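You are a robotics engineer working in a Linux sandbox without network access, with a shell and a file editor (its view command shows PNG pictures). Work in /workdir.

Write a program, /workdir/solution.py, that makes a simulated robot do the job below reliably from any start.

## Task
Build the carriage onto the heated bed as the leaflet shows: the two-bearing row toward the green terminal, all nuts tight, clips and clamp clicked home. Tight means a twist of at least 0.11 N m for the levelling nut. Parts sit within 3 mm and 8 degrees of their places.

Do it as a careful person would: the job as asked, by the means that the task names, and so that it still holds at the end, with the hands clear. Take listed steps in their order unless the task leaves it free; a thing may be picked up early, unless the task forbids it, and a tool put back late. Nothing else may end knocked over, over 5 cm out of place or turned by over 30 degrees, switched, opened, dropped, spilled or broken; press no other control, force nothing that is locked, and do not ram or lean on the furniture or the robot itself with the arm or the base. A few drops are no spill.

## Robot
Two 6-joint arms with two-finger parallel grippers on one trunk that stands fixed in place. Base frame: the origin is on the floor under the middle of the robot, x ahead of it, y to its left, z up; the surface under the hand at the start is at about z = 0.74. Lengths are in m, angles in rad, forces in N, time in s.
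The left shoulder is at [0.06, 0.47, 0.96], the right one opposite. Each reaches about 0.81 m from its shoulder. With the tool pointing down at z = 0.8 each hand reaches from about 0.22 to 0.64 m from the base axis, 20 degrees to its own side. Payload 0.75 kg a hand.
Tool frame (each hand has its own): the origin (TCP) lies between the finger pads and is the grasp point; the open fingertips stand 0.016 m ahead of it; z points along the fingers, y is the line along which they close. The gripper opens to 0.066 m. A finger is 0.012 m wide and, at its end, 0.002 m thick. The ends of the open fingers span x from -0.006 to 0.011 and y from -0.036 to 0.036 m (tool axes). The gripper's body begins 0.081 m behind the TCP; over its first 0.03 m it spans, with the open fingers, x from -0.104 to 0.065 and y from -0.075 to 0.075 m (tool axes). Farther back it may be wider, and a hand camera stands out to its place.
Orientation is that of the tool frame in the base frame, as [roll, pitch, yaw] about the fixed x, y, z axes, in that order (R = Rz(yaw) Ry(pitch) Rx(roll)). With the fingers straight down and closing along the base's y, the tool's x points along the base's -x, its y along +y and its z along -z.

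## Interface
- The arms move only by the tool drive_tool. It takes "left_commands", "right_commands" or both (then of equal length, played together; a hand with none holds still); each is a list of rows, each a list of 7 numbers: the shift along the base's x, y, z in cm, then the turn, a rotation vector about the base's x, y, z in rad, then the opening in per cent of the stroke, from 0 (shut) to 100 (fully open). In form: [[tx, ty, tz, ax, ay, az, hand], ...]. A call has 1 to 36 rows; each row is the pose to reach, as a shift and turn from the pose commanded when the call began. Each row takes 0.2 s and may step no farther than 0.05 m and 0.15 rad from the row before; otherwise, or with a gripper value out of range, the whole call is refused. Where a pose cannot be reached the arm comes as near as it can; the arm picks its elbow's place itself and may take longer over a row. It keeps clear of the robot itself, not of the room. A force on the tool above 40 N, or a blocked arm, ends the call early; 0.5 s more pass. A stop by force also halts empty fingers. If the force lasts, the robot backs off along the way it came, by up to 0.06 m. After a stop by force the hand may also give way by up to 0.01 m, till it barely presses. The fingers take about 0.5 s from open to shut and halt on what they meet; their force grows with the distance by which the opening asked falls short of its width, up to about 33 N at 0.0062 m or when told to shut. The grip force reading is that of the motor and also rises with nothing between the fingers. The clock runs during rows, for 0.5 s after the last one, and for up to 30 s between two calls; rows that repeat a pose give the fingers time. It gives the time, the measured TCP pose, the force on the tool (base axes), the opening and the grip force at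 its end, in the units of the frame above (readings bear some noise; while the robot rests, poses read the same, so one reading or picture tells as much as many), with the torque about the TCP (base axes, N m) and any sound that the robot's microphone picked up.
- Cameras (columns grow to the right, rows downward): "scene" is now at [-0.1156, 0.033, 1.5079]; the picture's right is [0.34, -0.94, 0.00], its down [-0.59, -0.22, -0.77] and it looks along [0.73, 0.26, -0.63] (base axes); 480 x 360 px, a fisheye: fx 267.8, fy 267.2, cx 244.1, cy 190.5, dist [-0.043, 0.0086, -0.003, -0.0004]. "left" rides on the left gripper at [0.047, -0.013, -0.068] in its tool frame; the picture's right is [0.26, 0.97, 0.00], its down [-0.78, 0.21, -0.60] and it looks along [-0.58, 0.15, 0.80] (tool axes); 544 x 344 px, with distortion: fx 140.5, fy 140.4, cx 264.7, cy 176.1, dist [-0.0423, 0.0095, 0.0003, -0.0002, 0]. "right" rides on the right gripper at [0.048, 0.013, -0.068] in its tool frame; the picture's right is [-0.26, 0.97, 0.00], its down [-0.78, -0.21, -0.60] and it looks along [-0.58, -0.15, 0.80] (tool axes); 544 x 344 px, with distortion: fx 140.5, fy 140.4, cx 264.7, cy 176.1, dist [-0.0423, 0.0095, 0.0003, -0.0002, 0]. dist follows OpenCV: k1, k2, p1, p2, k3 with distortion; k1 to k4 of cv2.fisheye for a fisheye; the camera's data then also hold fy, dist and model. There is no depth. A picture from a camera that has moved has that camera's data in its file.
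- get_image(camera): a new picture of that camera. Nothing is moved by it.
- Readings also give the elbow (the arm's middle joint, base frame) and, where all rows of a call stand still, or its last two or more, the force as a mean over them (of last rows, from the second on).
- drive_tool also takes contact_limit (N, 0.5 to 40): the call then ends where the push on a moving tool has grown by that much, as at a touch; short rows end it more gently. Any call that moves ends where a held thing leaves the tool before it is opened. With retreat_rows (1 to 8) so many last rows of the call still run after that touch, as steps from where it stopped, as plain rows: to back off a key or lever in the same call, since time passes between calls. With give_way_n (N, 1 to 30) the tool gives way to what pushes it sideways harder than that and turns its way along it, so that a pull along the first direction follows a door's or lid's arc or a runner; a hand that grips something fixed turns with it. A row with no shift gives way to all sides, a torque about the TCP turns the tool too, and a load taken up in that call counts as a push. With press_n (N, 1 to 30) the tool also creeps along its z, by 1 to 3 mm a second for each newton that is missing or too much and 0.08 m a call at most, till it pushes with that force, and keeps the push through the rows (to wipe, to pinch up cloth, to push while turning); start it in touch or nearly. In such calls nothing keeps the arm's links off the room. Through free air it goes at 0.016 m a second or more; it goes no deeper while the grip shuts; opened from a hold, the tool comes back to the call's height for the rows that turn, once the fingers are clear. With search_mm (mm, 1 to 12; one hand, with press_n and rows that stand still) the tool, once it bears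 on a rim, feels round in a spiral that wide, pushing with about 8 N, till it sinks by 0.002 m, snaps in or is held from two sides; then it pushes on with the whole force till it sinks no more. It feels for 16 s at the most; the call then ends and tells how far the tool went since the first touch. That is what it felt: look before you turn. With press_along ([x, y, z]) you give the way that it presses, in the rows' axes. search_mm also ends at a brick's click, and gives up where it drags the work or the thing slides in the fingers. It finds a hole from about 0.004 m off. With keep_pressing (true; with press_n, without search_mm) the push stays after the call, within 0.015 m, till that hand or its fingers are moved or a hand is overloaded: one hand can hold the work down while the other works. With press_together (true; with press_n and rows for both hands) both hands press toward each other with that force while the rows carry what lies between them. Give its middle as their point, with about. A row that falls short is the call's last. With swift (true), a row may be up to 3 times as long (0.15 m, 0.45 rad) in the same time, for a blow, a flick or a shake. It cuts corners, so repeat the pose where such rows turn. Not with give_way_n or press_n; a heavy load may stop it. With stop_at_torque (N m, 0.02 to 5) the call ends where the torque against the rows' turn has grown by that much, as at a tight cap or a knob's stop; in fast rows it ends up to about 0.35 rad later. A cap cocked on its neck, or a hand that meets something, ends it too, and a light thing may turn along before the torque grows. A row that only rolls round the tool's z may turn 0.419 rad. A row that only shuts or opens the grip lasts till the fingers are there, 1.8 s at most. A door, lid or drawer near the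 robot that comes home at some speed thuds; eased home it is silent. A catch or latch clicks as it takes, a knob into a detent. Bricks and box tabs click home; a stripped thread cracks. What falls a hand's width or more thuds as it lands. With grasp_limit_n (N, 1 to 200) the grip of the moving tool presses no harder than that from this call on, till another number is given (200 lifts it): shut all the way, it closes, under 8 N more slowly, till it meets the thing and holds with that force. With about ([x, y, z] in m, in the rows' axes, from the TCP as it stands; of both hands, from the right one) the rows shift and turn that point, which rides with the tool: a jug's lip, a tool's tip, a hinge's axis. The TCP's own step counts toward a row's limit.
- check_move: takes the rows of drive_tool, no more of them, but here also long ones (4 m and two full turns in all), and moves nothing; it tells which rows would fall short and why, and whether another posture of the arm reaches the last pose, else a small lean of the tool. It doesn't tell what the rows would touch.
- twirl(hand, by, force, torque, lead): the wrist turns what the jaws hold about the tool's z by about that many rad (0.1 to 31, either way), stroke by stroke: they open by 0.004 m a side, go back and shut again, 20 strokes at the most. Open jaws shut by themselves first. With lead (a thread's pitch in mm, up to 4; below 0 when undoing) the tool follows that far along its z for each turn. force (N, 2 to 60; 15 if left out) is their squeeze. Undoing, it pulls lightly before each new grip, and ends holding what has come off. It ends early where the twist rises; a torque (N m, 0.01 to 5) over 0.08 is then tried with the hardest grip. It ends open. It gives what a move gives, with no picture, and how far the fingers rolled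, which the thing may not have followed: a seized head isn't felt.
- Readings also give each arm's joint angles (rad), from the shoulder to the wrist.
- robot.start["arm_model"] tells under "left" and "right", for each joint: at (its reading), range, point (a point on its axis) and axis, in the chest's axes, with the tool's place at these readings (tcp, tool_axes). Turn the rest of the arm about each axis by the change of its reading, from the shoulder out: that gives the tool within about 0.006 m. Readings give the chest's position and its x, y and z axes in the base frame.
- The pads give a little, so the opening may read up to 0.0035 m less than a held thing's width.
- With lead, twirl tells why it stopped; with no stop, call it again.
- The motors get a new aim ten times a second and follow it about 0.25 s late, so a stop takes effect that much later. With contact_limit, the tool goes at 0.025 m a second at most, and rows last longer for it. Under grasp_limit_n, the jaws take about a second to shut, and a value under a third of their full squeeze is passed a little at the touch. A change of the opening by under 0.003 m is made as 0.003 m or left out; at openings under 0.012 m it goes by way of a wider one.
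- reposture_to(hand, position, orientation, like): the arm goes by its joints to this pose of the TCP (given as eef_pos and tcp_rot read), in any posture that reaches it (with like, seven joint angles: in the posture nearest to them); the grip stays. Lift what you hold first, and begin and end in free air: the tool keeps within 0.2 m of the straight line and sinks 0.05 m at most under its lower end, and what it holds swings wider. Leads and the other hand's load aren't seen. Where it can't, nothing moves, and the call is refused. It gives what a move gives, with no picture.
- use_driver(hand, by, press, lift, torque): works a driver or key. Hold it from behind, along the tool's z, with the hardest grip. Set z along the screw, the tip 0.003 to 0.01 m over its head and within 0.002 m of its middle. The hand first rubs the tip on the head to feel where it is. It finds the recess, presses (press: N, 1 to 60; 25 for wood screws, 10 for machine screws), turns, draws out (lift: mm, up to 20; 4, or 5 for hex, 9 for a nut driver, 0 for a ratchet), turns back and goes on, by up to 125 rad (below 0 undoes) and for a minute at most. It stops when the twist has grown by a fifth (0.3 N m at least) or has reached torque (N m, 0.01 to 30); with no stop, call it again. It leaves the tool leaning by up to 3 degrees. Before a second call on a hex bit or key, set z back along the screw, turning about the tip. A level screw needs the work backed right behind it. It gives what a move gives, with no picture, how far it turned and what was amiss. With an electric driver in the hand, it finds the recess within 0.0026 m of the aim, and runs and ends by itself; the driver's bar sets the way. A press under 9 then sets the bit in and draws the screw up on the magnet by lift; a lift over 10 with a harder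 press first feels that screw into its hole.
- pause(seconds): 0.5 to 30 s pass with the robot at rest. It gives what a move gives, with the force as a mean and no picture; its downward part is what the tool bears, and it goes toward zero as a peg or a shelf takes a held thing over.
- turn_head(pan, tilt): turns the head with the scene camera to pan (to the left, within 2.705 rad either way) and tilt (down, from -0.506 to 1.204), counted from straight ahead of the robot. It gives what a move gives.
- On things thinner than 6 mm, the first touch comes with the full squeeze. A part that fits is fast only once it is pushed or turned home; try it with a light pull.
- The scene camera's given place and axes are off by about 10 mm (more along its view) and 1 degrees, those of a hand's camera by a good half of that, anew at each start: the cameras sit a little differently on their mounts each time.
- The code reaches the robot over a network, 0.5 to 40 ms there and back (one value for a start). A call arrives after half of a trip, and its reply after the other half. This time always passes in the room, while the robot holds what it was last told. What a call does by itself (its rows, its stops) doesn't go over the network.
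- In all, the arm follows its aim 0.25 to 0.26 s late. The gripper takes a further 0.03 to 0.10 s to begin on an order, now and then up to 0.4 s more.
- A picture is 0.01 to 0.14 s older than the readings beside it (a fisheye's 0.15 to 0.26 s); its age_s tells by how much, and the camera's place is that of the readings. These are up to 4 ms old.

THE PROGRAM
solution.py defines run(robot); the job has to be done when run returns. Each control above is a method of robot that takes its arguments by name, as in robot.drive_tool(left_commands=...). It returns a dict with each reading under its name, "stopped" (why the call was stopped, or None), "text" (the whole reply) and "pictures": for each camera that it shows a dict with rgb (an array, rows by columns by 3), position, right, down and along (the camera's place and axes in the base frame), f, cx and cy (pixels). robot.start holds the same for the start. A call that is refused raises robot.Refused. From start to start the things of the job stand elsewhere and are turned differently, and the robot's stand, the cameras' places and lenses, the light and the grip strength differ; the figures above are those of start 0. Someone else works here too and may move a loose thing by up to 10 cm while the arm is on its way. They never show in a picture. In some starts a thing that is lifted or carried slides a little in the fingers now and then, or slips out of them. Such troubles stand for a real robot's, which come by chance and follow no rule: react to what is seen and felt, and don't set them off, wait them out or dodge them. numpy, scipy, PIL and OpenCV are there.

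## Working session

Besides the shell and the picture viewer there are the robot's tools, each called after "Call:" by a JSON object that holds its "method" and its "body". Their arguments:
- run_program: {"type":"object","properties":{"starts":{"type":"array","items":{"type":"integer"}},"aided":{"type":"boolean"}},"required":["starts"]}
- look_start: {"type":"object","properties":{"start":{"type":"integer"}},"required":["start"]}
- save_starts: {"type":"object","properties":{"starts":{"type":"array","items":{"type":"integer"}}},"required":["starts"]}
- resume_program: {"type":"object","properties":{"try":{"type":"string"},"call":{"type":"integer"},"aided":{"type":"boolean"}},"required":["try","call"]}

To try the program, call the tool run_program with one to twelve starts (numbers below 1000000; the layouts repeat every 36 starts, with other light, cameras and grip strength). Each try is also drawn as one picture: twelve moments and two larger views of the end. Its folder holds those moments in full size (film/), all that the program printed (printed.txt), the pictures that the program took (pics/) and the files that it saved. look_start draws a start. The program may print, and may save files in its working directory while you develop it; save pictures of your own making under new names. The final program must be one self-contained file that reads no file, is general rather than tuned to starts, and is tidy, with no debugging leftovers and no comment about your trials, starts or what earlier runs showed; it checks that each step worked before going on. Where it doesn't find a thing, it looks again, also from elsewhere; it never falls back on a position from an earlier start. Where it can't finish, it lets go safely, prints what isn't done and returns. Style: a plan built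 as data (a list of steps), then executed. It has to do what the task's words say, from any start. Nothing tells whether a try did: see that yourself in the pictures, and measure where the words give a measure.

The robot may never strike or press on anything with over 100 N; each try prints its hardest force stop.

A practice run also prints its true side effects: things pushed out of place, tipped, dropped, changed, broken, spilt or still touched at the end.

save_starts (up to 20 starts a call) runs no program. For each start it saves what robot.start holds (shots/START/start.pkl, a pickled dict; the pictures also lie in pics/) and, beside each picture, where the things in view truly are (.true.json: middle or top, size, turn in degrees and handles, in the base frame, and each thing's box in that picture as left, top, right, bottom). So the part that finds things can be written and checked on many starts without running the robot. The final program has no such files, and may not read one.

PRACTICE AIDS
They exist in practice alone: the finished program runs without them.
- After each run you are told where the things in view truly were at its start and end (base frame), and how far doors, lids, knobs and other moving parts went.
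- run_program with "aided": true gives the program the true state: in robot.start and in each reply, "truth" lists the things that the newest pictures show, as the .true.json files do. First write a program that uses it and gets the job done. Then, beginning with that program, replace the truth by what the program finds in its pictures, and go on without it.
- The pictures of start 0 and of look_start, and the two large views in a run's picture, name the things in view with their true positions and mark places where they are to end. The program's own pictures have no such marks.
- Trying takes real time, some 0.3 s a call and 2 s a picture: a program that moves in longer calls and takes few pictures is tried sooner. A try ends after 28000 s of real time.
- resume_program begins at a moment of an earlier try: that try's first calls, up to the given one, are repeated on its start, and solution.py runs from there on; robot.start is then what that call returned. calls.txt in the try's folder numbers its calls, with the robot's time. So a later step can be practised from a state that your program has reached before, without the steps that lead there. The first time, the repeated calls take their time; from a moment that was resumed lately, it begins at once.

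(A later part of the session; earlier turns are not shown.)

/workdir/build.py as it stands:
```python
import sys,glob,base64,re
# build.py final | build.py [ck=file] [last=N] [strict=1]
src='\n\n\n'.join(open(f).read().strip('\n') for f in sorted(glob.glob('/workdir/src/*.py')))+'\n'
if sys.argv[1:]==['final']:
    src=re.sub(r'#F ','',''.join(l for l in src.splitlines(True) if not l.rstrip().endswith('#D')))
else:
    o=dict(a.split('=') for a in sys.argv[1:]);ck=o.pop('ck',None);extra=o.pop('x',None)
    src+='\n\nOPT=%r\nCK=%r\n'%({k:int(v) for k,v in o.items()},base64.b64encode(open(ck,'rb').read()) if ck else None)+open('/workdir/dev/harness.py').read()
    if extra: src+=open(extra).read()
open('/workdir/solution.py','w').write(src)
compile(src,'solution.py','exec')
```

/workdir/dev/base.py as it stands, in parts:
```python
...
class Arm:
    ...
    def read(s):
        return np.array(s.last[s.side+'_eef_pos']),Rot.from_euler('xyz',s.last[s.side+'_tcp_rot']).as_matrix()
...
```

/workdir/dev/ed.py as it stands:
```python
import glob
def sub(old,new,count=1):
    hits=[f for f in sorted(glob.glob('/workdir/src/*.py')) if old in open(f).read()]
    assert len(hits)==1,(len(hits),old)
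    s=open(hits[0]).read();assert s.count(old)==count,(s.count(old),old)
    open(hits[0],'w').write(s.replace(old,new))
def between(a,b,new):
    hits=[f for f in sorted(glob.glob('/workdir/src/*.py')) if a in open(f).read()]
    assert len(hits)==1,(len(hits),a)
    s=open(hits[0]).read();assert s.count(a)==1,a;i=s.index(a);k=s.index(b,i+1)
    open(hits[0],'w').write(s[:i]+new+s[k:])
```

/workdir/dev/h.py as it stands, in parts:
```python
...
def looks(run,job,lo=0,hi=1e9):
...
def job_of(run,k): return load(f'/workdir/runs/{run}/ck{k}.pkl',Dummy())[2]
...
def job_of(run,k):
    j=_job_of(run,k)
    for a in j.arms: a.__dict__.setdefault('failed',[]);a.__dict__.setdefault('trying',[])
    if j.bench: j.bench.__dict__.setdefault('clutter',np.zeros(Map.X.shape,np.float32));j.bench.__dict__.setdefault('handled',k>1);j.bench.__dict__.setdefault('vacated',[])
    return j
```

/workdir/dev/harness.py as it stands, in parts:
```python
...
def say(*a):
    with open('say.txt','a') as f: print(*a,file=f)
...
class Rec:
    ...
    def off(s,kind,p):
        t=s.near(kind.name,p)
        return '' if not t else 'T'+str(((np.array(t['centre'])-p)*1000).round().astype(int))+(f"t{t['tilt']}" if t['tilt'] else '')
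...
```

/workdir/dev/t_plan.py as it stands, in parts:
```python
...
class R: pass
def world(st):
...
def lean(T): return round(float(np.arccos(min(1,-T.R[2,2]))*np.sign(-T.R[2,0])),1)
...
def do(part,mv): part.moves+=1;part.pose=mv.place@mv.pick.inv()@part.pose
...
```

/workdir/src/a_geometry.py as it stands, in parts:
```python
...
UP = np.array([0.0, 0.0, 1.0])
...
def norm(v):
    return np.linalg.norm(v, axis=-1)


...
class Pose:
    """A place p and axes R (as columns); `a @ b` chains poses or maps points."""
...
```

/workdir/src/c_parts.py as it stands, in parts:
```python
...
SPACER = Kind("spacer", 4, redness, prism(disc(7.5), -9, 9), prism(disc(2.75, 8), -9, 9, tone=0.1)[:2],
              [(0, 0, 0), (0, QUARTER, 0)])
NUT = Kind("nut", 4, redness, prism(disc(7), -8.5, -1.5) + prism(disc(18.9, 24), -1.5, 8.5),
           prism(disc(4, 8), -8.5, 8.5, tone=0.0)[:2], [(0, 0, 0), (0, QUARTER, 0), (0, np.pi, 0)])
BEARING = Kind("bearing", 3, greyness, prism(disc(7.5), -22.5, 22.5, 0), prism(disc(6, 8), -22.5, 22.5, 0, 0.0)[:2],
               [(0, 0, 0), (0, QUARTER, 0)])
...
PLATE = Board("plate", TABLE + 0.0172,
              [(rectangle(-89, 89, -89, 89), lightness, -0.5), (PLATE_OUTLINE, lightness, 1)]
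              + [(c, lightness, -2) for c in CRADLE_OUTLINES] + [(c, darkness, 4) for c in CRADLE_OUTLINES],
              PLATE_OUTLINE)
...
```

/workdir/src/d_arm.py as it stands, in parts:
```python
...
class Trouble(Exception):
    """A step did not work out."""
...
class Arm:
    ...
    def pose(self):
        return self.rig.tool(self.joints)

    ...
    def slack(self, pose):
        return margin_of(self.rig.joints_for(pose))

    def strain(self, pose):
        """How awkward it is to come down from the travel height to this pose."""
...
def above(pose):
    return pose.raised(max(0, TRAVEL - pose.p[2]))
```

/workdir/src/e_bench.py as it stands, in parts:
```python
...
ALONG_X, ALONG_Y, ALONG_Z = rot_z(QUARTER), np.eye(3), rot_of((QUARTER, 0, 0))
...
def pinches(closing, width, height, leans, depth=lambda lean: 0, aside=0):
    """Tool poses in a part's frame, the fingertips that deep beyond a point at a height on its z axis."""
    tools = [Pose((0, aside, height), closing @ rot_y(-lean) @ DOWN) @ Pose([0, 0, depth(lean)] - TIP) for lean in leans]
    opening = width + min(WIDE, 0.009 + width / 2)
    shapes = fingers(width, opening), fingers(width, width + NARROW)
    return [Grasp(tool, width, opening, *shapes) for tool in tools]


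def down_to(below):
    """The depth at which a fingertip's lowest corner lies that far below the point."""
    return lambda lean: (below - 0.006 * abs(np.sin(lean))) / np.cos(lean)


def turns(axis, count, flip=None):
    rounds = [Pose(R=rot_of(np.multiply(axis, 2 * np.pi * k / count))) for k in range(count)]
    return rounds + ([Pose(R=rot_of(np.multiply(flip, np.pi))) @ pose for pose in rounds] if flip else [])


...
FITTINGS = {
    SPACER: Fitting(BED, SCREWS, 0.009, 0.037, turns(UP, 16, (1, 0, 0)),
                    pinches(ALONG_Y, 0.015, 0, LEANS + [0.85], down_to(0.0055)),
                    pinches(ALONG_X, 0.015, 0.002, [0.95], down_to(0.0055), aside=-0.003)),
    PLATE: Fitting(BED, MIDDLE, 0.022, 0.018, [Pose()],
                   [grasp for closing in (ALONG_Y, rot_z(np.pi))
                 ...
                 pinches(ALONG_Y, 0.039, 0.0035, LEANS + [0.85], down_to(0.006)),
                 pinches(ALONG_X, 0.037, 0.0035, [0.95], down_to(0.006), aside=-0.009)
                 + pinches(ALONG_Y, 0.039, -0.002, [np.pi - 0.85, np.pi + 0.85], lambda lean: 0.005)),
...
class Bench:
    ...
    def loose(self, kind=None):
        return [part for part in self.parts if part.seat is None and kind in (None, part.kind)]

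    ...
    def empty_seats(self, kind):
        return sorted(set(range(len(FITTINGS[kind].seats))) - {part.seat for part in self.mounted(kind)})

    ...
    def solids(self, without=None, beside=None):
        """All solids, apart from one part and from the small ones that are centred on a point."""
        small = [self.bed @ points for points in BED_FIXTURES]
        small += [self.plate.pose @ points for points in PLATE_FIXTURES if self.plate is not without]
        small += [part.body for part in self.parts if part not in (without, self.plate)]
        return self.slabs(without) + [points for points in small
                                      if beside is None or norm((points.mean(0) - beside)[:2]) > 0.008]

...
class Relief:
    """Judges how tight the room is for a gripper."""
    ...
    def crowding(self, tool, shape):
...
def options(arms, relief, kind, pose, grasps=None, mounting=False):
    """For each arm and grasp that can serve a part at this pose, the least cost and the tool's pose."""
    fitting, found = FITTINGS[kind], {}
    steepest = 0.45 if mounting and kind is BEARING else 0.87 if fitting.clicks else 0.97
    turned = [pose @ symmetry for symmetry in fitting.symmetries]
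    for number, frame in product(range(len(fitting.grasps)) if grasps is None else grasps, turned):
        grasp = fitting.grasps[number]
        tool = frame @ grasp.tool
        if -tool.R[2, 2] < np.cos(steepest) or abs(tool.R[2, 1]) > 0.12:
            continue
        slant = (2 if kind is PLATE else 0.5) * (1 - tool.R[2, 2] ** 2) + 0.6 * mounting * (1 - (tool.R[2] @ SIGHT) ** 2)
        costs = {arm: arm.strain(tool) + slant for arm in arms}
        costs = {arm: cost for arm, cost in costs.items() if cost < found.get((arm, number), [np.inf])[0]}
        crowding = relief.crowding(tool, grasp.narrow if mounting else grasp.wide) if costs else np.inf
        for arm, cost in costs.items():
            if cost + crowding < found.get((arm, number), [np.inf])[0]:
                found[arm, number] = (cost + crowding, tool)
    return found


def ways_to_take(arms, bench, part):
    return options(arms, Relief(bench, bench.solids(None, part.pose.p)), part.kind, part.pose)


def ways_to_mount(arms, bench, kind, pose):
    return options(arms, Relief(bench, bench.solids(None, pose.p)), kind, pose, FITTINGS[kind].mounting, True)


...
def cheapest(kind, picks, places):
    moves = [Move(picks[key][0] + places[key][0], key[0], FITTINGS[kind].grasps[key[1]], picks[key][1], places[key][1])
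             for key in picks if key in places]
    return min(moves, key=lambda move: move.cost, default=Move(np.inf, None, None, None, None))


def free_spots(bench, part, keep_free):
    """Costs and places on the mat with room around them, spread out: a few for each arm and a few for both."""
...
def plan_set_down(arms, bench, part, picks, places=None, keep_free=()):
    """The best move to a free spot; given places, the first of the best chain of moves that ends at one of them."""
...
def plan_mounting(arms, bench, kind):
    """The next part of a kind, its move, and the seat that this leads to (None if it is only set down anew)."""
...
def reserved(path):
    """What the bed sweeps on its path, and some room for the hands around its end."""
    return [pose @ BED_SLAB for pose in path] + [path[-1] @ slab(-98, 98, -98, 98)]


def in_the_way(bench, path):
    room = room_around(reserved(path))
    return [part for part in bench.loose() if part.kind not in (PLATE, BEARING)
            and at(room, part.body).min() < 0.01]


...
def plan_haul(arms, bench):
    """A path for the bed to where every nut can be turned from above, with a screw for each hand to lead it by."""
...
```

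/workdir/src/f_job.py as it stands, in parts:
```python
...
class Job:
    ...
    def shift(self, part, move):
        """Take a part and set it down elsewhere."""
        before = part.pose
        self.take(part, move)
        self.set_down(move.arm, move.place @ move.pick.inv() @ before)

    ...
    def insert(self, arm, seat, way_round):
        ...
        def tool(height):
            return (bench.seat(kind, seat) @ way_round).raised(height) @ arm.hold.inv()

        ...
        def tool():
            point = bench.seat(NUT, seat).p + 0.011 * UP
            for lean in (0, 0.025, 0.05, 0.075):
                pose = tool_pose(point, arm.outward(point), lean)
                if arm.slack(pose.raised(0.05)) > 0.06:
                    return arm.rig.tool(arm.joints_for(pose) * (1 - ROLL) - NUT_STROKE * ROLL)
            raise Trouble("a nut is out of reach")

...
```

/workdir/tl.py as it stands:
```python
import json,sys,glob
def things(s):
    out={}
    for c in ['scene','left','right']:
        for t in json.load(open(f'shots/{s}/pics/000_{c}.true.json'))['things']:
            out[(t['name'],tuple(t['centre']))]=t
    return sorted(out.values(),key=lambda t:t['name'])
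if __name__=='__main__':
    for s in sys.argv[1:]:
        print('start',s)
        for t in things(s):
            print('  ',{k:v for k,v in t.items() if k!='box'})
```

```bash
cd /workdir && cat > /tmp/p.py <<'EOF'
import sys;sys.path.insert(0,'/workdir/dev')
from t_plan import *
for st in (23,4,7):
    arms,b=world(st);h=plan_haul(arms,b)
    for part in in_the_way(b,h.path):
        do(part,plan_set_down(arms,b,part,ways_to_take(arms,b,part),keep_free=reserved(h.path)))
    b.bed=h.path[-1]
    for k in(SPACER,PLATE,NUT):
        while b.empty_seats(k):
            part,mv,seat=plan_mounting(arms,b,k);do(part,mv);part.seat=seat
    print(st,b.bed.p,np.degrees(b.bed.yaw),b.rack.p,np.degrees(b.rack.yaw))
    for p in b.loose(BEARING): print(' pick',p.pose.p.round(3),[(k[0].side[0],round(v[0],2),lean(v[1])) for k,v in ways_to_take(arms,b,p).items()])
    for s in range(3): print(' place',b.seat(BEARING,s).p.round(3),[(k[0].side[0],round(v[0],2),lean(v[1])) for k,v in ways_to_mount(arms,b,BEARING,b.seat(BEARING,s)).items()])
    print([(p.kind.name,p.pose.p.round(3)) for p in b.loose() if p.kind is not BEARING and norm(p.pose.p-b.rack.p)<0.12])
EOF
python3 /tmp/p.py
```

```text
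23 [0.39  0.03  0.743] -101.45915590261647 [ 0.367  -0.1207  0.7445] 170.0
 pick [ 0.406 -0.128  0.752] [('r', np.float64(0.0), 0.0)]
 pick [ 0.367 -0.121  0.752] [('r', np.float64(0.0), 0.0)]
 pick [ 0.328 -0.114  0.752] [('r', np.float64(0.0), 0.0)]
 place [0.425 0.053 0.776] [('l', np.float64(0.07), -0.2)]
 place [ 0.413 -0.005  0.776] [('r', np.float64(0.08), -0.2), ('l', np.float64(0.07), -0.2)]
 place [0.361 0.036 0.776] [('r', np.float64(0.08), -0.2), ('l', np.float64(0.07), -0.2)]
[('clip', array([ 0.374, -0.222,  0.747]))]
4 [0.35  0.05  0.743] -90.0 [ 0.375  -0.1103  0.7445] -146.0
 pick [ 0.408 -0.088  0.752] [('r', np.float64(0.0), 0.0)]
 pick [ 0.375 -0.11   0.752] [('r', np.float64(0.0), 0.0)]
 pick [ 0.342 -0.133  0.752] [('r', np.float64(0.0), 0.0)]
 place [0.38  0.08  0.776] [('l', np.float64(0.08), -0.2)]
 place [0.38  0.02  0.776] [('r', np.float64(0.07), -0.2), ('l', np.float64(0.08), -0.2)]
 place [0.32  0.05  0.776] [('r', np.float64(0.08), -0.2), ('l', np.float64(0.07), -0.2)]
[('clip', array([ 0.44 , -0.17 ,  0.747]))]
7 [0.38  0.04  0.743] -107.18873385392469 [ 0.426  -0.225   0.7445] 174.0
 pick [ 0.466 -0.229  0.752] [('r', np.float64(0.0), 0.0)]
 pick [ 0.426 -0.225  0.752] [('r', np.float64(0.0), 0.0)]
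 pick [ 0.386 -0.221  0.752] [('r', np.float64(0.0), 0.0)]
 place [0.418 0.06  0.776] [('l', np.float64(0.07), -0.2)]
 place [0.4   0.002 0.776] [('r', np.float64(0.08), -0.2), ('l', np.float64(0.07), -0.2)]
 place [0.351 0.049 0.776] [('r', np.float64(0.13), -0.4), ('l', np.float64(0.07), -0.2)]
[]
```

```bash
cd /workdir && python3 - <<'EOF'
import glob,re
for f in sorted(glob.glob('/workdir/runs/0[34]*/say.txt')):
    L=open(f).read().splitlines()
    for i,l in enumerate(L):
        if 'take bearing' in l:
            seg=[]
            for x in L[i+1:]:
                if x.startswith(('[','==','TROUBLE')): seg.append(x);break
                seg.append(x)
            a,b=map(float,l.split()[-2:])
            sd=any('set down' in x for x in seg)
            if abs(b)>0.3 or abs(a)>0.3 or sd or 'TROUBLE' in seg[-1]:
                print(f[14:25],l[l.index('take')+13:][:60],'SET' if sd else '', 'taps',sum(' tap ' in x for x in seg),seg[-1][:70] if 'TROUBLE' in seg[-1] else '')
EOF
```

```text
038_start4/ right [ 340.  -132.1  752. ] 0.98 leans 0.0 0.0 SET taps 0 
038_start4/ right [ 373.4 -109.1  752. ] 1.28 leans 0.0 0.0 SET taps 0 
038_start4/ right [406.7 -86.  752. ] 1.28 leans 0.0 0.0 SET taps 0 
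038_start4/ left [330.5 -30.5 747.5] 0.37 leans 0.0 -0.2  taps 19 TROUBLE [701] lay in bearing 3: a bearing did not go onto its seat
044_start1/ right [372.7 -86.3 752. ] 1.49 leans 0.0 -0.39 SET taps 0 
044_start1/ left [502.2 -56.8 747.5] 0.42 leans 0.59 -0.2  taps 1 
044_start1/ right [331.9 -89.2 752. ] 1.79 leans 0.0 -0.39 SET taps 0 
044_start1/ left [501.3 -59.  747.5] 0.38 leans -0.59 -0.2  taps 1 
044_start1/ right [413.9 -83.9 752. ] 1.79 leans 0.0 -0.39 SET taps 0 
044_start1/ left [500.6 -57.8 747.5] 0.65 leans -0.59 -0.2  taps 3 
044_start13 right [ 470.5 -126.2  752. ] 0.49 leans 0.0 -0.59  taps 5 
044_start3/ right [ 435.8 -172.8  752. ] 0.4 leans 0.0 -0.39  taps 1 
044_start5/ right [ 391.5 -192.4  752. ] 0.4 leans 0.0 -0.39  taps 2 
044_start8/ right [ 346.7 -193.2  752. ] 0.07 leans 0.0 -0.2  taps 1 TROUBLE [633] lay in bearing 1: stopped in row 3 (right hand): the hel
044_start8/ right [ 308.8 -209.9  752. ] 0.07 leans 0.0 -0.2  taps 2 TROUBLE [725] lay in bearing 1: the hand is held off the seat of a bea
044_start8/ right [ 270.  -226.5  752. ] 0.09 leans 0.0 -0.2  taps 24 TROUBLE [873] lay in bearing 2: a bearing did not go onto its seat
044_start8/ right [ 270.4 -226.3  752. ] 0.28 leans 0.0 0.2  taps 3 TROUBLE [970] lay in bearing 2: the hand is held off the seat of a bea
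044_start8/ right [ 269.1 -227.4  752. ] 0.28 leans 0.0 0.2  taps 1 TROUBLE [1066] lay in bearing 2: the hand is held off the seat of a be
044_start8/ right [ 344.4 -197.   752. ] 0.47 leans 0.0 -0.2  taps 0 TROUBLE [1173] lay in bearing 3: the grip on a bearing failed
044_start8/ right [ 268.  -228.7  752. ] 0.49 leans 0.0 -0.2  taps 0 TROUBLE [1256] lay in bearing 3: the grip on a bearing failed
044_start8/ right [ 267.5 -229.   752. ] 0.55 leans -0.39 -0.2  taps 0 TROUBLE [1339] lay in bearing 3: the grip on a bearing failed
044_start8/ right [ 267.8 -228.6  752. ] 0.68 leans 0.2 -0.2  taps 0 TROUBLE [1422] lay in bearing 3: the grip on a bearing failed
045_start10 right [ 458.8 -228.5  752. ] 0.09 leans 0.0 -0.39  taps 1 
045_start16 right [ 367.6 -222.8  752. ] 0.08 leans 0.0 -0.2  taps 24 TROUBLE [592] lay in bearing 1: a bearing did not go onto its seat
045_start16 right [ 401.9 -242.8  752. ] 0.45 leans 0.0 -0.39  taps 2 
045_start19 right [ 318.  -128.7  752. ] 0.07 leans 0.0 -0.2  taps 24 TROUBLE [638] lay in bearing 1: a bearing did not go onto its seat
045_start19 right [ 318.2 -128.7  752. ] 0.09 leans 0.0 -0.39  taps 24 TROUBLE [790] lay in bearing 2: a bearing did not go onto its seat
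045_start19 right [ 317.8 -128.9  752. ] 0.14 leans 0.0 0.0  taps 24 TROUBLE [919] lay in bearing 2: a bearing did not go onto its seat
045_start19 right [ 316.8 -128.3  752. ] 0.2 leans 0.0 -0.59  taps 10 TROUBLE [1032] lay in bearing 2: the hand is held off the seat of a be
045_start19 right [ 315.9 -130.   752. ] 0.74 leans 0.0 0.39  taps 8 
045_start22 right [ 381.2 -236.2  752. ] 0.49 leans 0.0 -0.59  taps 24 TROUBLE [774] lay in bearing 3: a bearing did not go onto its seat
045_start22 left [282.2 324.1 747.5] 1.3 leans -0.2 -0.2  taps 0 TROUBLE [879] lay in bearing 3: the grip on a bearing failed
045_start22 left [281.9 325.3 747.5] 1.39 leans 0.2 -0.2  taps 0 TROUBLE [960] lay in bearing 3: the grip on a bearing failed
045_start22 left [281.9 327.  747.5] 1.7 leans -0.59 -0.2  taps 0 TROUBLE [1042] lay in bearing 3: the grip on a bearing failed
045_start22 left [281.5 315.4 747.5] 1.53 leans -0.2 -0.39  taps 0 TROUBLE [1123] lay in bearing 3: the grip on a bearing failed
045_start30 right [ 457.3 -209.7  752. ] 0.07 leans 0.0 -0.2  taps 1 TROUBLE [828] lay in bearing 1: stopped in row 4 (right hand): the hel
046_start18 right [ 426.8 -185.4  752. ] 0.4 leans 0.0 -0.39  taps 1 
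046_start22 right [ 420.6 -237.7  752. ] 0.4 leans 0.0 -0.39  taps 1 TROUBLE [614] lay in bearing 3: stopped in row 4 (right hand): the hel
046_start23 right [ 334.1 -112.   752. ] 0.13 leans 0.0 -0.39  taps 2 
046_start23 right [ 373.4 -119.   752. ] 2.07 leans 0.0 0.39 SET taps 0 
046_start23 left [511.2 -39.4 747.5] 0.9 leans 0.79 -0.2  taps 1 
046_start24 right [ 469.8 -128.5  752. ] 0.11 leans -0.2 -0.39  taps 1 
046_start24 right [ 430. -124.  752.] 0.45 leans -0.2 -0.39  taps 1 
046_start25 right [ 406.4 -202.   752. ] 0.39 leans 0.0 -0.39  taps 2 
046_start26 right [ 416.5 -212.9  752. ] 0.4 leans 0.0 -0.39  taps 1 
046_start7/ right [ 420.3 -224.   752. ] 1.55 leans 0.0 0.0 SET taps 0 
046_start7/ left [329.8 -99.3 747.5] 0.45 leans 0.39 -0.2  taps 1 
046_start9/ left [383.7 -88.4 752. ] 0.56 leans 0.59 -0.2  taps 1 
```

```bash
cd /workdir && cat > /tmp/e1.py <<'EOF'
import sys;sys.path.insert(0,'/workdir/dev')
from ed import *
sub('''    steepest = 0.45 if mounting and kind is BEARING else 0.87 if fitting.clicks else 0.97
''','''    steepest = 0.87 if fitting.clicks else 0.97
''')
sub('''        costs = {arm: arm.strain(tool) + slant for arm in arms}
''','''        slant += 2.5 * (mounting and kind is BEARING and -tool.R[2, 2] < 0.9)
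        costs = {arm: arm.strain(tool) + slant for arm in arms}
''')
EOF
python3 /tmp/e1.py; cat > dev/x_flip.py <<'EOF'

def bring(job,part,rest):
    b=job.bench
    for _ in range(4):
        spot=free_spots(b,part,[])[1][1];goal=Pose(spot)@rest
        picks=ways_to_take(job.arms,b,part);places=options(job.arms,Relief(b,b.solids(part)),NUT,goal)
        mv=cheapest(NUT,picks,places)
        if mv.arm: return job.shift(part,mv)
        stops=[options(job.arms,Relief(b,b.solids(part)),NUT,Pose(s,t.R)@NUT.rests[1]) for c,s in free_spots(b,part,[]) for t in turns(UP,12)]
        job.shift(part,min((cheapest(NUT,picks,th)._replace(cost=cheapest(NUT,picks,th).cost+cheapest(NUT,th,places).cost) for th in stops),key=lambda m:m.cost))
    raise Trouble('no flip')
def flip(job,n):
    b=job.bench
    for part in sorted(b.loose(NUT),key=lambda p:p.pose.p[0])[:2]:
        bring(job,part,NUT.rests[n]);say('FLIPPED',n,job.robot.off(NUT,part.pose.p))
def unflip(job):
    for part in job.bench.loose(NUT):
        if part.pose.R[2,2]<0.5: bring(job,part,NUT.rests[0]);say('BACK',job.robot.off(NUT,part.pose.p))
PLAN=[PLAN[0],('flip',flip,2),PLAN[0],('unflip',unflip),PLAN[0]]
EOF
python3 build.py x=dev/x_flip.py strict=1; python3 dev/t_plan.py 23 | cut -c1-250
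```

```text
23 bed->0.39,0.03,d-13 r0.568 5s c0.1 c0.1 c0.2 c0.1 c0.2 |spac . . . . |plat l0.4(-0.1,-0.1) |nut . . . . |bear . . TROUBLE no way was found to move a bearing 13s
```

Call:
{"method": "run_program", "body": {"starts": [28,5], "aided": true}}

```text
start 28: the program ran to its end; ended at 251 s after 133 calls; force stops 0; side effects: none; picture: runs/047_start28/film.png
truly, at the start (base frame, m): heated bed middle [0.501, 0.034, 0.76], turned -87.0 degrees; carriage plate middle [0.46, 0.26, 0.762], turned -90.0 degrees; silicone spacer middle [0.28, -0.064, 0.749], turned 130.0 degrees; silicone spacer middle [0.263, 0.245, 0.749], turned -119.0 degrees; silicone spacer middle [0.305, 0.257, 0.749], turned 127.0 degrees; silicone spacer middle [0.373, -0.004, 0.749], turned 78.0 degrees; linear bearing middle [0.42, -0.21, 0.752], turned -176.0 degrees; linear bearing middle [0.46, -0.207, 0.752], turned -176.0 degrees; linear bearing middle [0.5, -0.205, 0.752], turned -176.0 degrees; levelling nut middle [0.326, -0.223, 0.748], turned 87.0 degrees; levelling nut middle [0.283, -0.119, 0.748], turned 160.0 degrees; levelling nut middle [0.357, -0.086, 0.748], turned 162.0 degrees; levelling nut middle [0.549, -0.13, 0.748], turned -23.0 degrees; bearing clip middle [0.27, 0.121, 0.747], turned -99.0 degrees; bearing clip middle [0.332, 0.094, 0.747], turned -31.0 degrees; bearing clip middle [0.641, -0.207, 0.747], turned 79.0 degrees
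truly, at the end (base frame, m): heated bed middle [0.501, 0.034, 0.76], turned -87.0 degrees; carriage plate middle [0.46, 0.26, 0.762], turned -90.0 degrees; silicone spacer middle [0.263, 0.245, 0.749], turned -119.0 degrees; silicone spacer middle [0.305, 0.257, 0.749], turned 127.0 degrees; linear bearing middle [0.42, -0.21, 0.752], turned -176.0 degrees; linear bearing middle [0.46, -0.207, 0.752], turned -176.0 degrees; linear bearing middle [0.5, -0.205, 0.752], turned -176.0 degrees; levelling nut middle [0.333, -0.253, 0.748], turned -162.0 degrees; levelling nut middle [0.451, -0.12, 0.748], turned 52.0 degrees; levelling nut middle [0.549, -0.13, 0.748], turned -23.0 degrees; bearing clip middle [0.27, 0.121, 0.747], turned -99.0 degrees; bearing clip middle [0.332, 0.094, 0.747], turned -31.0 degrees; bearing clip middle [0.641, -0.207, 0.747], turned 79.0 degrees; belt clamp middle [0.315, -0.015, 0.746], turned -124.0 degrees; orange terminal block middle [0.305, -0.325, 0.75], turned -97.0 degrees; bearing cradle middle [0.46, -0.207, 0.745], turned -86.0 degrees
flip: the grip on a nut failed

start 5: the program ran to its end; ended at 213 s after 122 calls; force stops 0; side effects: none; picture: runs/047_start5/film.png
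truly, at the start (base frame, m): heated bed middle [0.554, 0.02, 0.76], turned -92.0 degrees; carriage plate middle [0.498, 0.239, 0.762], turned -104.0 degrees; silicone spacer middle [0.368, 0.187, 0.749], turned 53.0 degrees; silicone spacer middle [0.363, 0.087, 0.749], turned 58.0 degrees; silicone spacer middle [0.356, -0.126, 0.749], turned 14.0 degrees; silicone spacer middle [0.374, -0.071, 0.749], turned -33.0 degrees; linear bearing middle [0.307, -0.21, 0.752], turned -170.0 degrees; linear bearing middle [0.346, -0.203, 0.752], turned -170.0 degrees; linear bearing middle [0.386, -0.196, 0.752], turned -170.0 degrees; levelling nut middle [0.5, -0.27, 0.748], turned 42.0 degrees; levelling nut middle [0.591, -0.172, 0.748], turned -112.0 degrees; levelling nut middle [0.571, -0.273, 0.748], turned 132.0 degrees; levelling nut middle [0.666, -0.238, 0.748], turned 175.0 degrees; bearing clip middle [0.422, 0.064, 0.747], turned -149.0 degrees; bearing clip middle [0.32, 0.032, 0.747], turned 170.0 degrees; bearing clip middle [0.312, 0.11, 0.747], turned 123.0 degrees
truly, at the end (base frame, m): 
flip: the grip on a nut failed
```

```bash
cd /workdir && for s in 28 5; do sed -n '/== 1/,$p' runs/047_start$s/say.txt | cut -c1-150; done; cat > /tmp/v.py <<'EOF'
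import sys;sys.path.insert(0,'/workdir/dev')
from h import *
ims=[]
for run in ('047_start28','047_start5'):
    job=job_of(run,1);S=looks(run,job,100);print(list(S))
    for s in list(S.values())[-2:]: ims.append(cv2.resize(s.rgb[60:240,170:360].clip(0,255).astype(np.uint8),None,fx=2,fy=2))
cv2.imwrite('/tmp/m.png',np.hstack(ims)[...,::-1])
EOF
python3 /tmp/v.py
```

```text
== 1 flip call 105 t 191 real 211
[105] take nut right [ 285.5 -117.9  748.5] 1.81 leans 0.85 -0.72
  [108] hover 0.99 [ 1.2 -0.4  0. ] T[-4 -1 -1]
  [109] down r miss [ 0.1  0.6 -0.6] 0.2 F [-5.3 -7.7  3.9] w 0.054
  [114] set down r miss [-0.2 -0.1 -1.8] 0.2 F [-4.8 -9.1  6.8] w 0.0385
[116] take nut right [ 400.2 -139.9  758.9] 1.22 leans -0.72 0.85
   joint route right [ 1.0988  0.6136  1.632  -0.88    1.1097 -1.0702] [0.5244 0.8388 1.1871 0.5565 1.5552 0.8753]
  [120] hover 0.96 [-2.3 -3.4  0. ] T[-2  0  0]t90
  [121] down r miss [-0.7 -0.2 -0.3] 0.3 F [-9.4 -5.3  3.6] w 0.0536
  [126] set down r miss [-1.4  0.6 -0.2] 0.2 F [-3.5 -4.5  5.3] w 0.0374
FLIPPED 2 T[0 1 0]t180
[128] take nut right [ 328.1 -222.1  748.5] 1.14 leans 0.95 -0.62
  [131] hover 0.99 [-0.5  1.3  0. ] T[-2 -2 -1]
  [132] down r miss [ 0.4 -0.3 -1.7] 0.3 F [-2.4 -6.8  4. ] w 0.0515
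  [133] bad grip r miss [-0.9 -1.  -1. ] 0.2 F [-2.5 -4.   3.3] w 0.0
TROUBLE [133] flip: the grip on a nut failed
END call 133 t 251 real 280
== 1 flip call 92 t 144 real 167
[94] take nut right [ 505.3 -265.8  748.5] 1.19 leans 0.95 -0.62
  [97] hover 0.97 [0.4 0.5 0. ] T[-6 -5 -1]
  [98] down r miss [ 1.1  1.6 -0.1] 0.5 F [-5.7 -6.7  4. ] w 0.052
  [103] set down r miss [ 0.4 -1.4 -2.5] 0.5 F [-4.  -5.9  6.8] w 0.0356
[105] take nut right [329.6 -88.6 758.9] 0.57 leans -0.72 0.85
  [108] hover 0.95 [-0.5 -1.   0. ] T[-5 -3  1]t90
  [109] down r miss [-0.1 -1.9  0.1] 0.4 F [-2.8 -9.   3.2] w 0.0536
  [114] set down r miss [ 0.1  0.3 -0.4] 0.3 F [-6.7 -6.8  3.6] w 0.0378
FLIPPED 2 T[-5 -4  2]t179
[116] take nut right [ 575.8 -267.5  748.5] 1.29 leans 0.95 -0.62
   joint route right [ 0.7527  0.927   1.0878  0.6981  1.5922 -2.1158] [ 0.717   0.8303  1.3432 -1.1219  1.2058  2.1087]
  [120] hover 0.99 [-0.7  0.4  0. ] T[-4 -6 -1]
  [121] down r miss [-0.1 -0.7 -0.3] 0.4 F [-7.4 -5.8  4.3] w 0.0517
  [122] bad grip r miss [-0.6 -1.9  0.1] 0.5 F [-1.7 -1.   1.3] w 0.0
TROUBLE [122] flip: the grip on a nut failed
END call 122 t 213 real 238
[103, 105, 108, 120, 131]
[108, 120]
```

View /tmp/m.png

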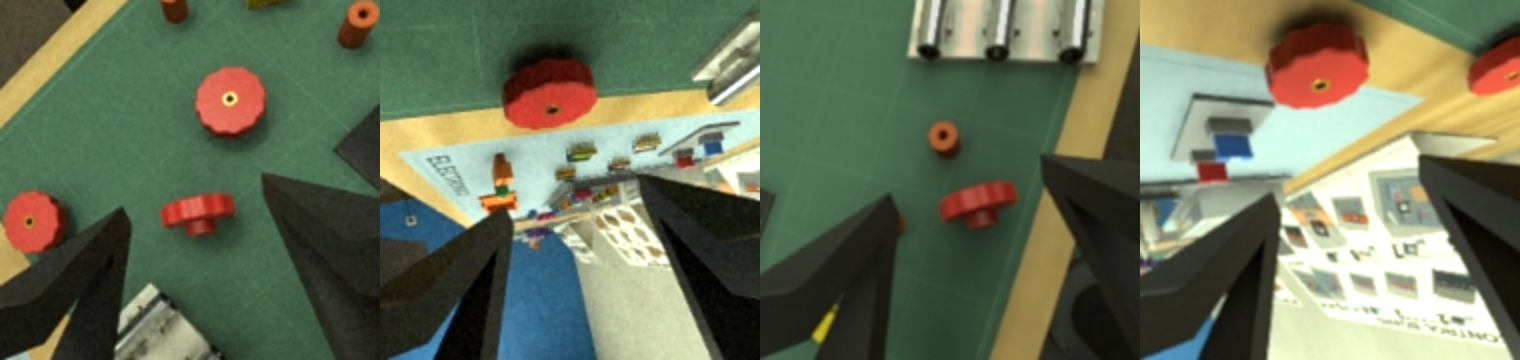

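```bash
cd /workdir && python3 - <<'EOF'
import sys;sys.path.insert(0,'/workdir/dev')
from ed import *
sub('pinches(ALONG_X, 0.037, 0.0035, [0.95], down_to(0.006), aside=-0.009)','pinches(ALONG_X, 0.039, 0.0035, [0.95], down_to(0.006), aside=-0.003)')
EOF
python3 build.py x=dev/x_flip.py strict=1
cat > /tmp/p.py <<'EOF'
import sys;sys.path.insert(0,'/workdir/dev')
from t_plan import *
arms,b=world(23);h=plan_haul(arms,b)
for part in in_the_way(b,h.path):
    do(part,plan_set_down(arms,b,part,ways_to_take(arms,b,part),keep_free=reserved(h.path)))
b.bed=h.path[-1]
for k in(SPACER,PLATE,NUT):
    while b.empty_seats(k):
        part,mv,seat=plan_mounting(arms,b,k);do(part,mv);part.seat=seat
pose=b.seat(BEARING,0);rel=Relief(b,b.solids(None,pose.p));g=FITTINGS[BEARING].grasps[0]
for s in FITTINGS[BEARING].symmetries:
    t=pose@s@g.tool
    if -t.R[2,2]>0.55: print(lean(t),t.R[:,2].round(2),round(arms[0].slack(t),2),round(arms[0].slack(above(t)),2),arms[0].strain(t),rel.crowding(t,g.narrow))
part=b.loose(BEARING)[0];rel=Relief(b,b.solids(part))
for c,s in free_spots(b,part,[]):
    print(round(c,2),s.round(2),[''.join(k[0].side[0] for k in options(arms,rel,BEARING,Pose(s,t.R)@BEARING.rests[0])) for t in turns(UP,12)[:6]])
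EOF
python3 /tmp/p.py
```

```text
-0.0 [ 0. -0. -1.] -1.0 -1.0 inf 0.0
0.2 [ 0.19 -0.04 -0.98] -1.0 -1.0 inf 0.0
0.4 [ 0.38 -0.08 -0.92] -1.0 -1.0 inf 0.0
0.6 [ 0.54 -0.11 -0.83] -0.03 0.0 inf 0.00011644911362518329
0.8 [ 0.69 -0.14 -0.71] 0.02 0.18 inf 0.06213137632068877
1.0 [ 0.81 -0.17 -0.56] -0.08 0.17 inf inf
-1.0 [-0.81  0.17 -0.56] -1.0 -1.0 inf inf
-0.8 [-0.69  0.14 -0.71] -1.0 -1.0 inf inf
-0.6 [-0.54  0.11 -0.83] -1.0 -1.0 inf inf
-0.4 [-0.38  0.08 -0.92] -1.0 -1.0 inf 0.37781742702487797
-0.2 [-0.19  0.04 -0.98] -1.0 -1.0 inf 0.0354539436485668
0.0 [ 0. -0. -1.] -1.0 -1.0 inf 0.0
0.2 [-0.19  0.04 -0.98] -1.0 -1.0 inf 0.0
0.4 [-0.38  0.08 -0.92] -1.0 -1.0 inf 0.0
0.6 [-0.54  0.11 -0.83] -1.0 -1.0 inf 0.26146173777431336
0.8 [-0.69  0.14 -0.71] -1.0 -1.0 inf inf
1.0 [-0.81  0.17 -0.56] -1.0 -1.0 inf inf
-1.0 [ 0.81 -0.17 -0.56] -0.1 0.18 inf inf
-0.8 [ 0.69 -0.14 -0.71] 0.01 0.19 inf 0.06213137632068877
-0.6 [ 0.54 -0.11 -0.83] -0.0 0.04 inf 0.00011644911363184463
-0.4 [ 0.38 -0.08 -0.92] -1.0 -1.0 inf 0.0
-0.2 [ 0.19 -0.04 -0.98] -1.0 -1.0 inf 0.0
0.16 [0.33 0.19 0.74] ['l', 'l', 'l', 'l', 'l', 'l']
0.12 [ 0.45 -0.21  0.74] ['r', 'r', 'r', 'r', 'r', 'r']
0.29 [0.54 0.   0.74] ['r', 'l', 'l', '', 'r', 'r']
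0.16 [0.42 0.17 0.74] ['l', 'l', 'l', 'l', 'l', 'l']
0.13 [ 0.52 -0.26  0.74] ['r', 'r', 'r', 'r', 'r', 'r']
0.36 [0.59 0.   0.74] ['', 'l', 'l', '', 'r', 'r']
0.26 [0.56 0.07 0.74] ['l', 'l', 'l', 'l', '', '']
0.15 [ 0.56 -0.29  0.74] ['r', 'r', 'r', 'r', 'r', 'r']
0.37 [ 0.53 -0.05  0.74] ['r', 'l', 'l', 'r', 'r', 'r']
0.27 [0.33 0.24 0.74] ['l', 'l', 'l', 'l', 'l', 'l']
0.17 [ 0.52 -0.1   0.74] ['r', 'r', 'r', 'r', 'r', 'r']
0.43 [0.64 0.   0.74] ['', '', '', '', '', '']
```

Call:
{"method": "run_program", "body": {"starts": [28,5], "aided": true}}

```text
start 28: the program ran to its end; ended at 488 s after 256 calls; force stops 0; side effects: none; picture: runs/048_start28/film.png
truly, at the start (base frame, m): heated bed middle [0.501, 0.034, 0.76], turned -87.0 degrees; carriage plate middle [0.46, 0.26, 0.762], turned -90.0 degrees; silicone spacer middle [0.28, -0.064, 0.749], turned 130.0 degrees; silicone spacer middle [0.263, 0.245, 0.749], turned -119.0 degrees; silicone spacer middle [0.305, 0.257, 0.749], turned 127.0 degrees; silicone spacer middle [0.373, -0.004, 0.749], turned 78.0 degrees; linear bearing middle [0.42, -0.21, 0.752], turned -176.0 degrees; linear bearing middle [0.46, -0.207, 0.752], turned -176.0 degrees; linear bearing middle [0.5, -0.205, 0.752], turned -176.0 degrees; levelling nut middle [0.326, -0.223, 0.748], turned 87.0 degrees; levelling nut middle [0.283, -0.119, 0.748], turned 160.0 degrees; levelling nut middle [0.357, -0.086, 0.748], turned 162.0 degrees; levelling nut middle [0.549, -0.13, 0.748], turned -23.0 degrees; bearing clip middle [0.27, 0.121, 0.747], turned -99.0 degrees; bearing clip middle [0.332, 0.094, 0.747], turned -31.0 degrees; bearing clip middle [0.641, -0.207, 0.747], turned 79.0 degrees
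truly, at the end (base frame, m): heated bed middle [0.501, 0.034, 0.76], turned -87.0 degrees; carriage plate middle [0.46, 0.26, 0.762], turned -90.0 degrees; silicone spacer middle [0.28, -0.064, 0.749], turned 130.0 degrees; silicone spacer middle [0.263, 0.245, 0.749], turned -119.0 degrees; silicone spacer middle [0.305, 0.257, 0.749], turned 127.0 degrees; silicone spacer middle [0.373, -0.004, 0.749], turned 78.0 degrees; linear bearing middle [0.42, -0.21, 0.752], turned -176.0 degrees; levelling nut middle [0.267, -0.13, 0.748], turned 8.0 degrees; levelling nut middle [0.399, -0.141, 0.76], turned -121.0 degrees; levelling nut middle [0.357, -0.086, 0.748], turned 162.0 degrees; bearing clip middle [0.27, 0.121, 0.747], turned -99.0 degrees; bearing clip middle [0.332, 0.094, 0.747], turned -31.0 degrees; belt clamp middle [0.315, -0.015, 0.746], turned -124.0 degrees; bearing cradle middle [0.46, -0.207, 0.745], turned -86.0 degrees; fuse stand middle [0.505, -0.355, 0.746], turned -90.0 degrees; carriage rest middle [0.46, 0.26, 0.747], turned -90.0 degrees
unflip: a nut is no longer where it was

start 5: the program ran to its end; ended at 647 s after 364 calls; force stops 0; side effects: none; picture: runs/048_start5/film.png
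truly, at the start (base frame, m): heated bed middle [0.554, 0.02, 0.76], turned -92.0 degrees; carriage plate middle [0.498, 0.239, 0.762], turned -104.0 degrees; silicone spacer middle [0.368, 0.187, 0.749], turned 53.0 degrees; silicone spacer middle [0.363, 0.087, 0.749], turned 58.0 degrees; silicone spacer middle [0.356, -0.126, 0.749], turned 14.0 degrees; silicone spacer middle [0.374, -0.071, 0.749], turned -33.0 degrees; linear bearing middle [0.307, -0.21, 0.752], turned -170.0 degrees; linear bearing middle [0.346, -0.203, 0.752], turned -170.0 degrees; linear bearing middle [0.386, -0.196, 0.752], turned -170.0 degrees; levelling nut middle [0.5, -0.27, 0.748], turned 42.0 degrees; levelling nut middle [0.591, -0.172, 0.748], turned -112.0 degrees; levelling nut middle [0.571, -0.273, 0.748], turned 132.0 degrees; levelling nut middle [0.666, -0.238, 0.748], turned 175.0 degrees; bearing clip middle [0.422, 0.064, 0.747], turned -149.0 degrees; bearing clip middle [0.32, 0.032, 0.747], turned 170.0 degrees; bearing clip middle [0.312, 0.11, 0.747], turned 123.0 degrees
truly, at the end (base frame, m): heated bed middle [0.554, 0.02, 0.76], turned -92.0 degrees; carriage plate middle [0.498, 0.239, 0.762], turned -104.0 degrees; silicone spacer middle [0.363, 0.087, 0.749], turned 58.0 degrees; silicone spacer middle [0.356, -0.126, 0.749], turned 14.0 degrees; silicone spacer middle [0.374, -0.071, 0.749], turned -33.0 degrees; linear bearing middle [0.307, -0.21, 0.752], turned -170.0 degrees; linear bearing middle [0.346, -0.203, 0.752], turned -170.0 degrees; linear bearing middle [0.386, -0.196, 0.752], turned -170.0 degrees; levelling nut middle [0.316, -0.043, 0.748], turned -83.0 degrees; levelling nut middle [0.591, -0.172, 0.748], turned -112.0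 degrees; levelling nut middle [0.436, -0.124, 0.748], turned -45.0 degrees; levelling nut middle [0.666, -0.238, 0.748], turned 175.0 degrees; bearing clip middle [0.422, 0.064, 0.747], turned -149.0 degrees; bearing clip middle [0.32, 0.032, 0.747], turned 170.0 degrees; bearing clip middle [0.312, 0.11, 0.747], turned 123.0 degrees; belt clamp middle [0.402, -0.006, 0.746], turned -17.0 degrees
The carriage is built.
```

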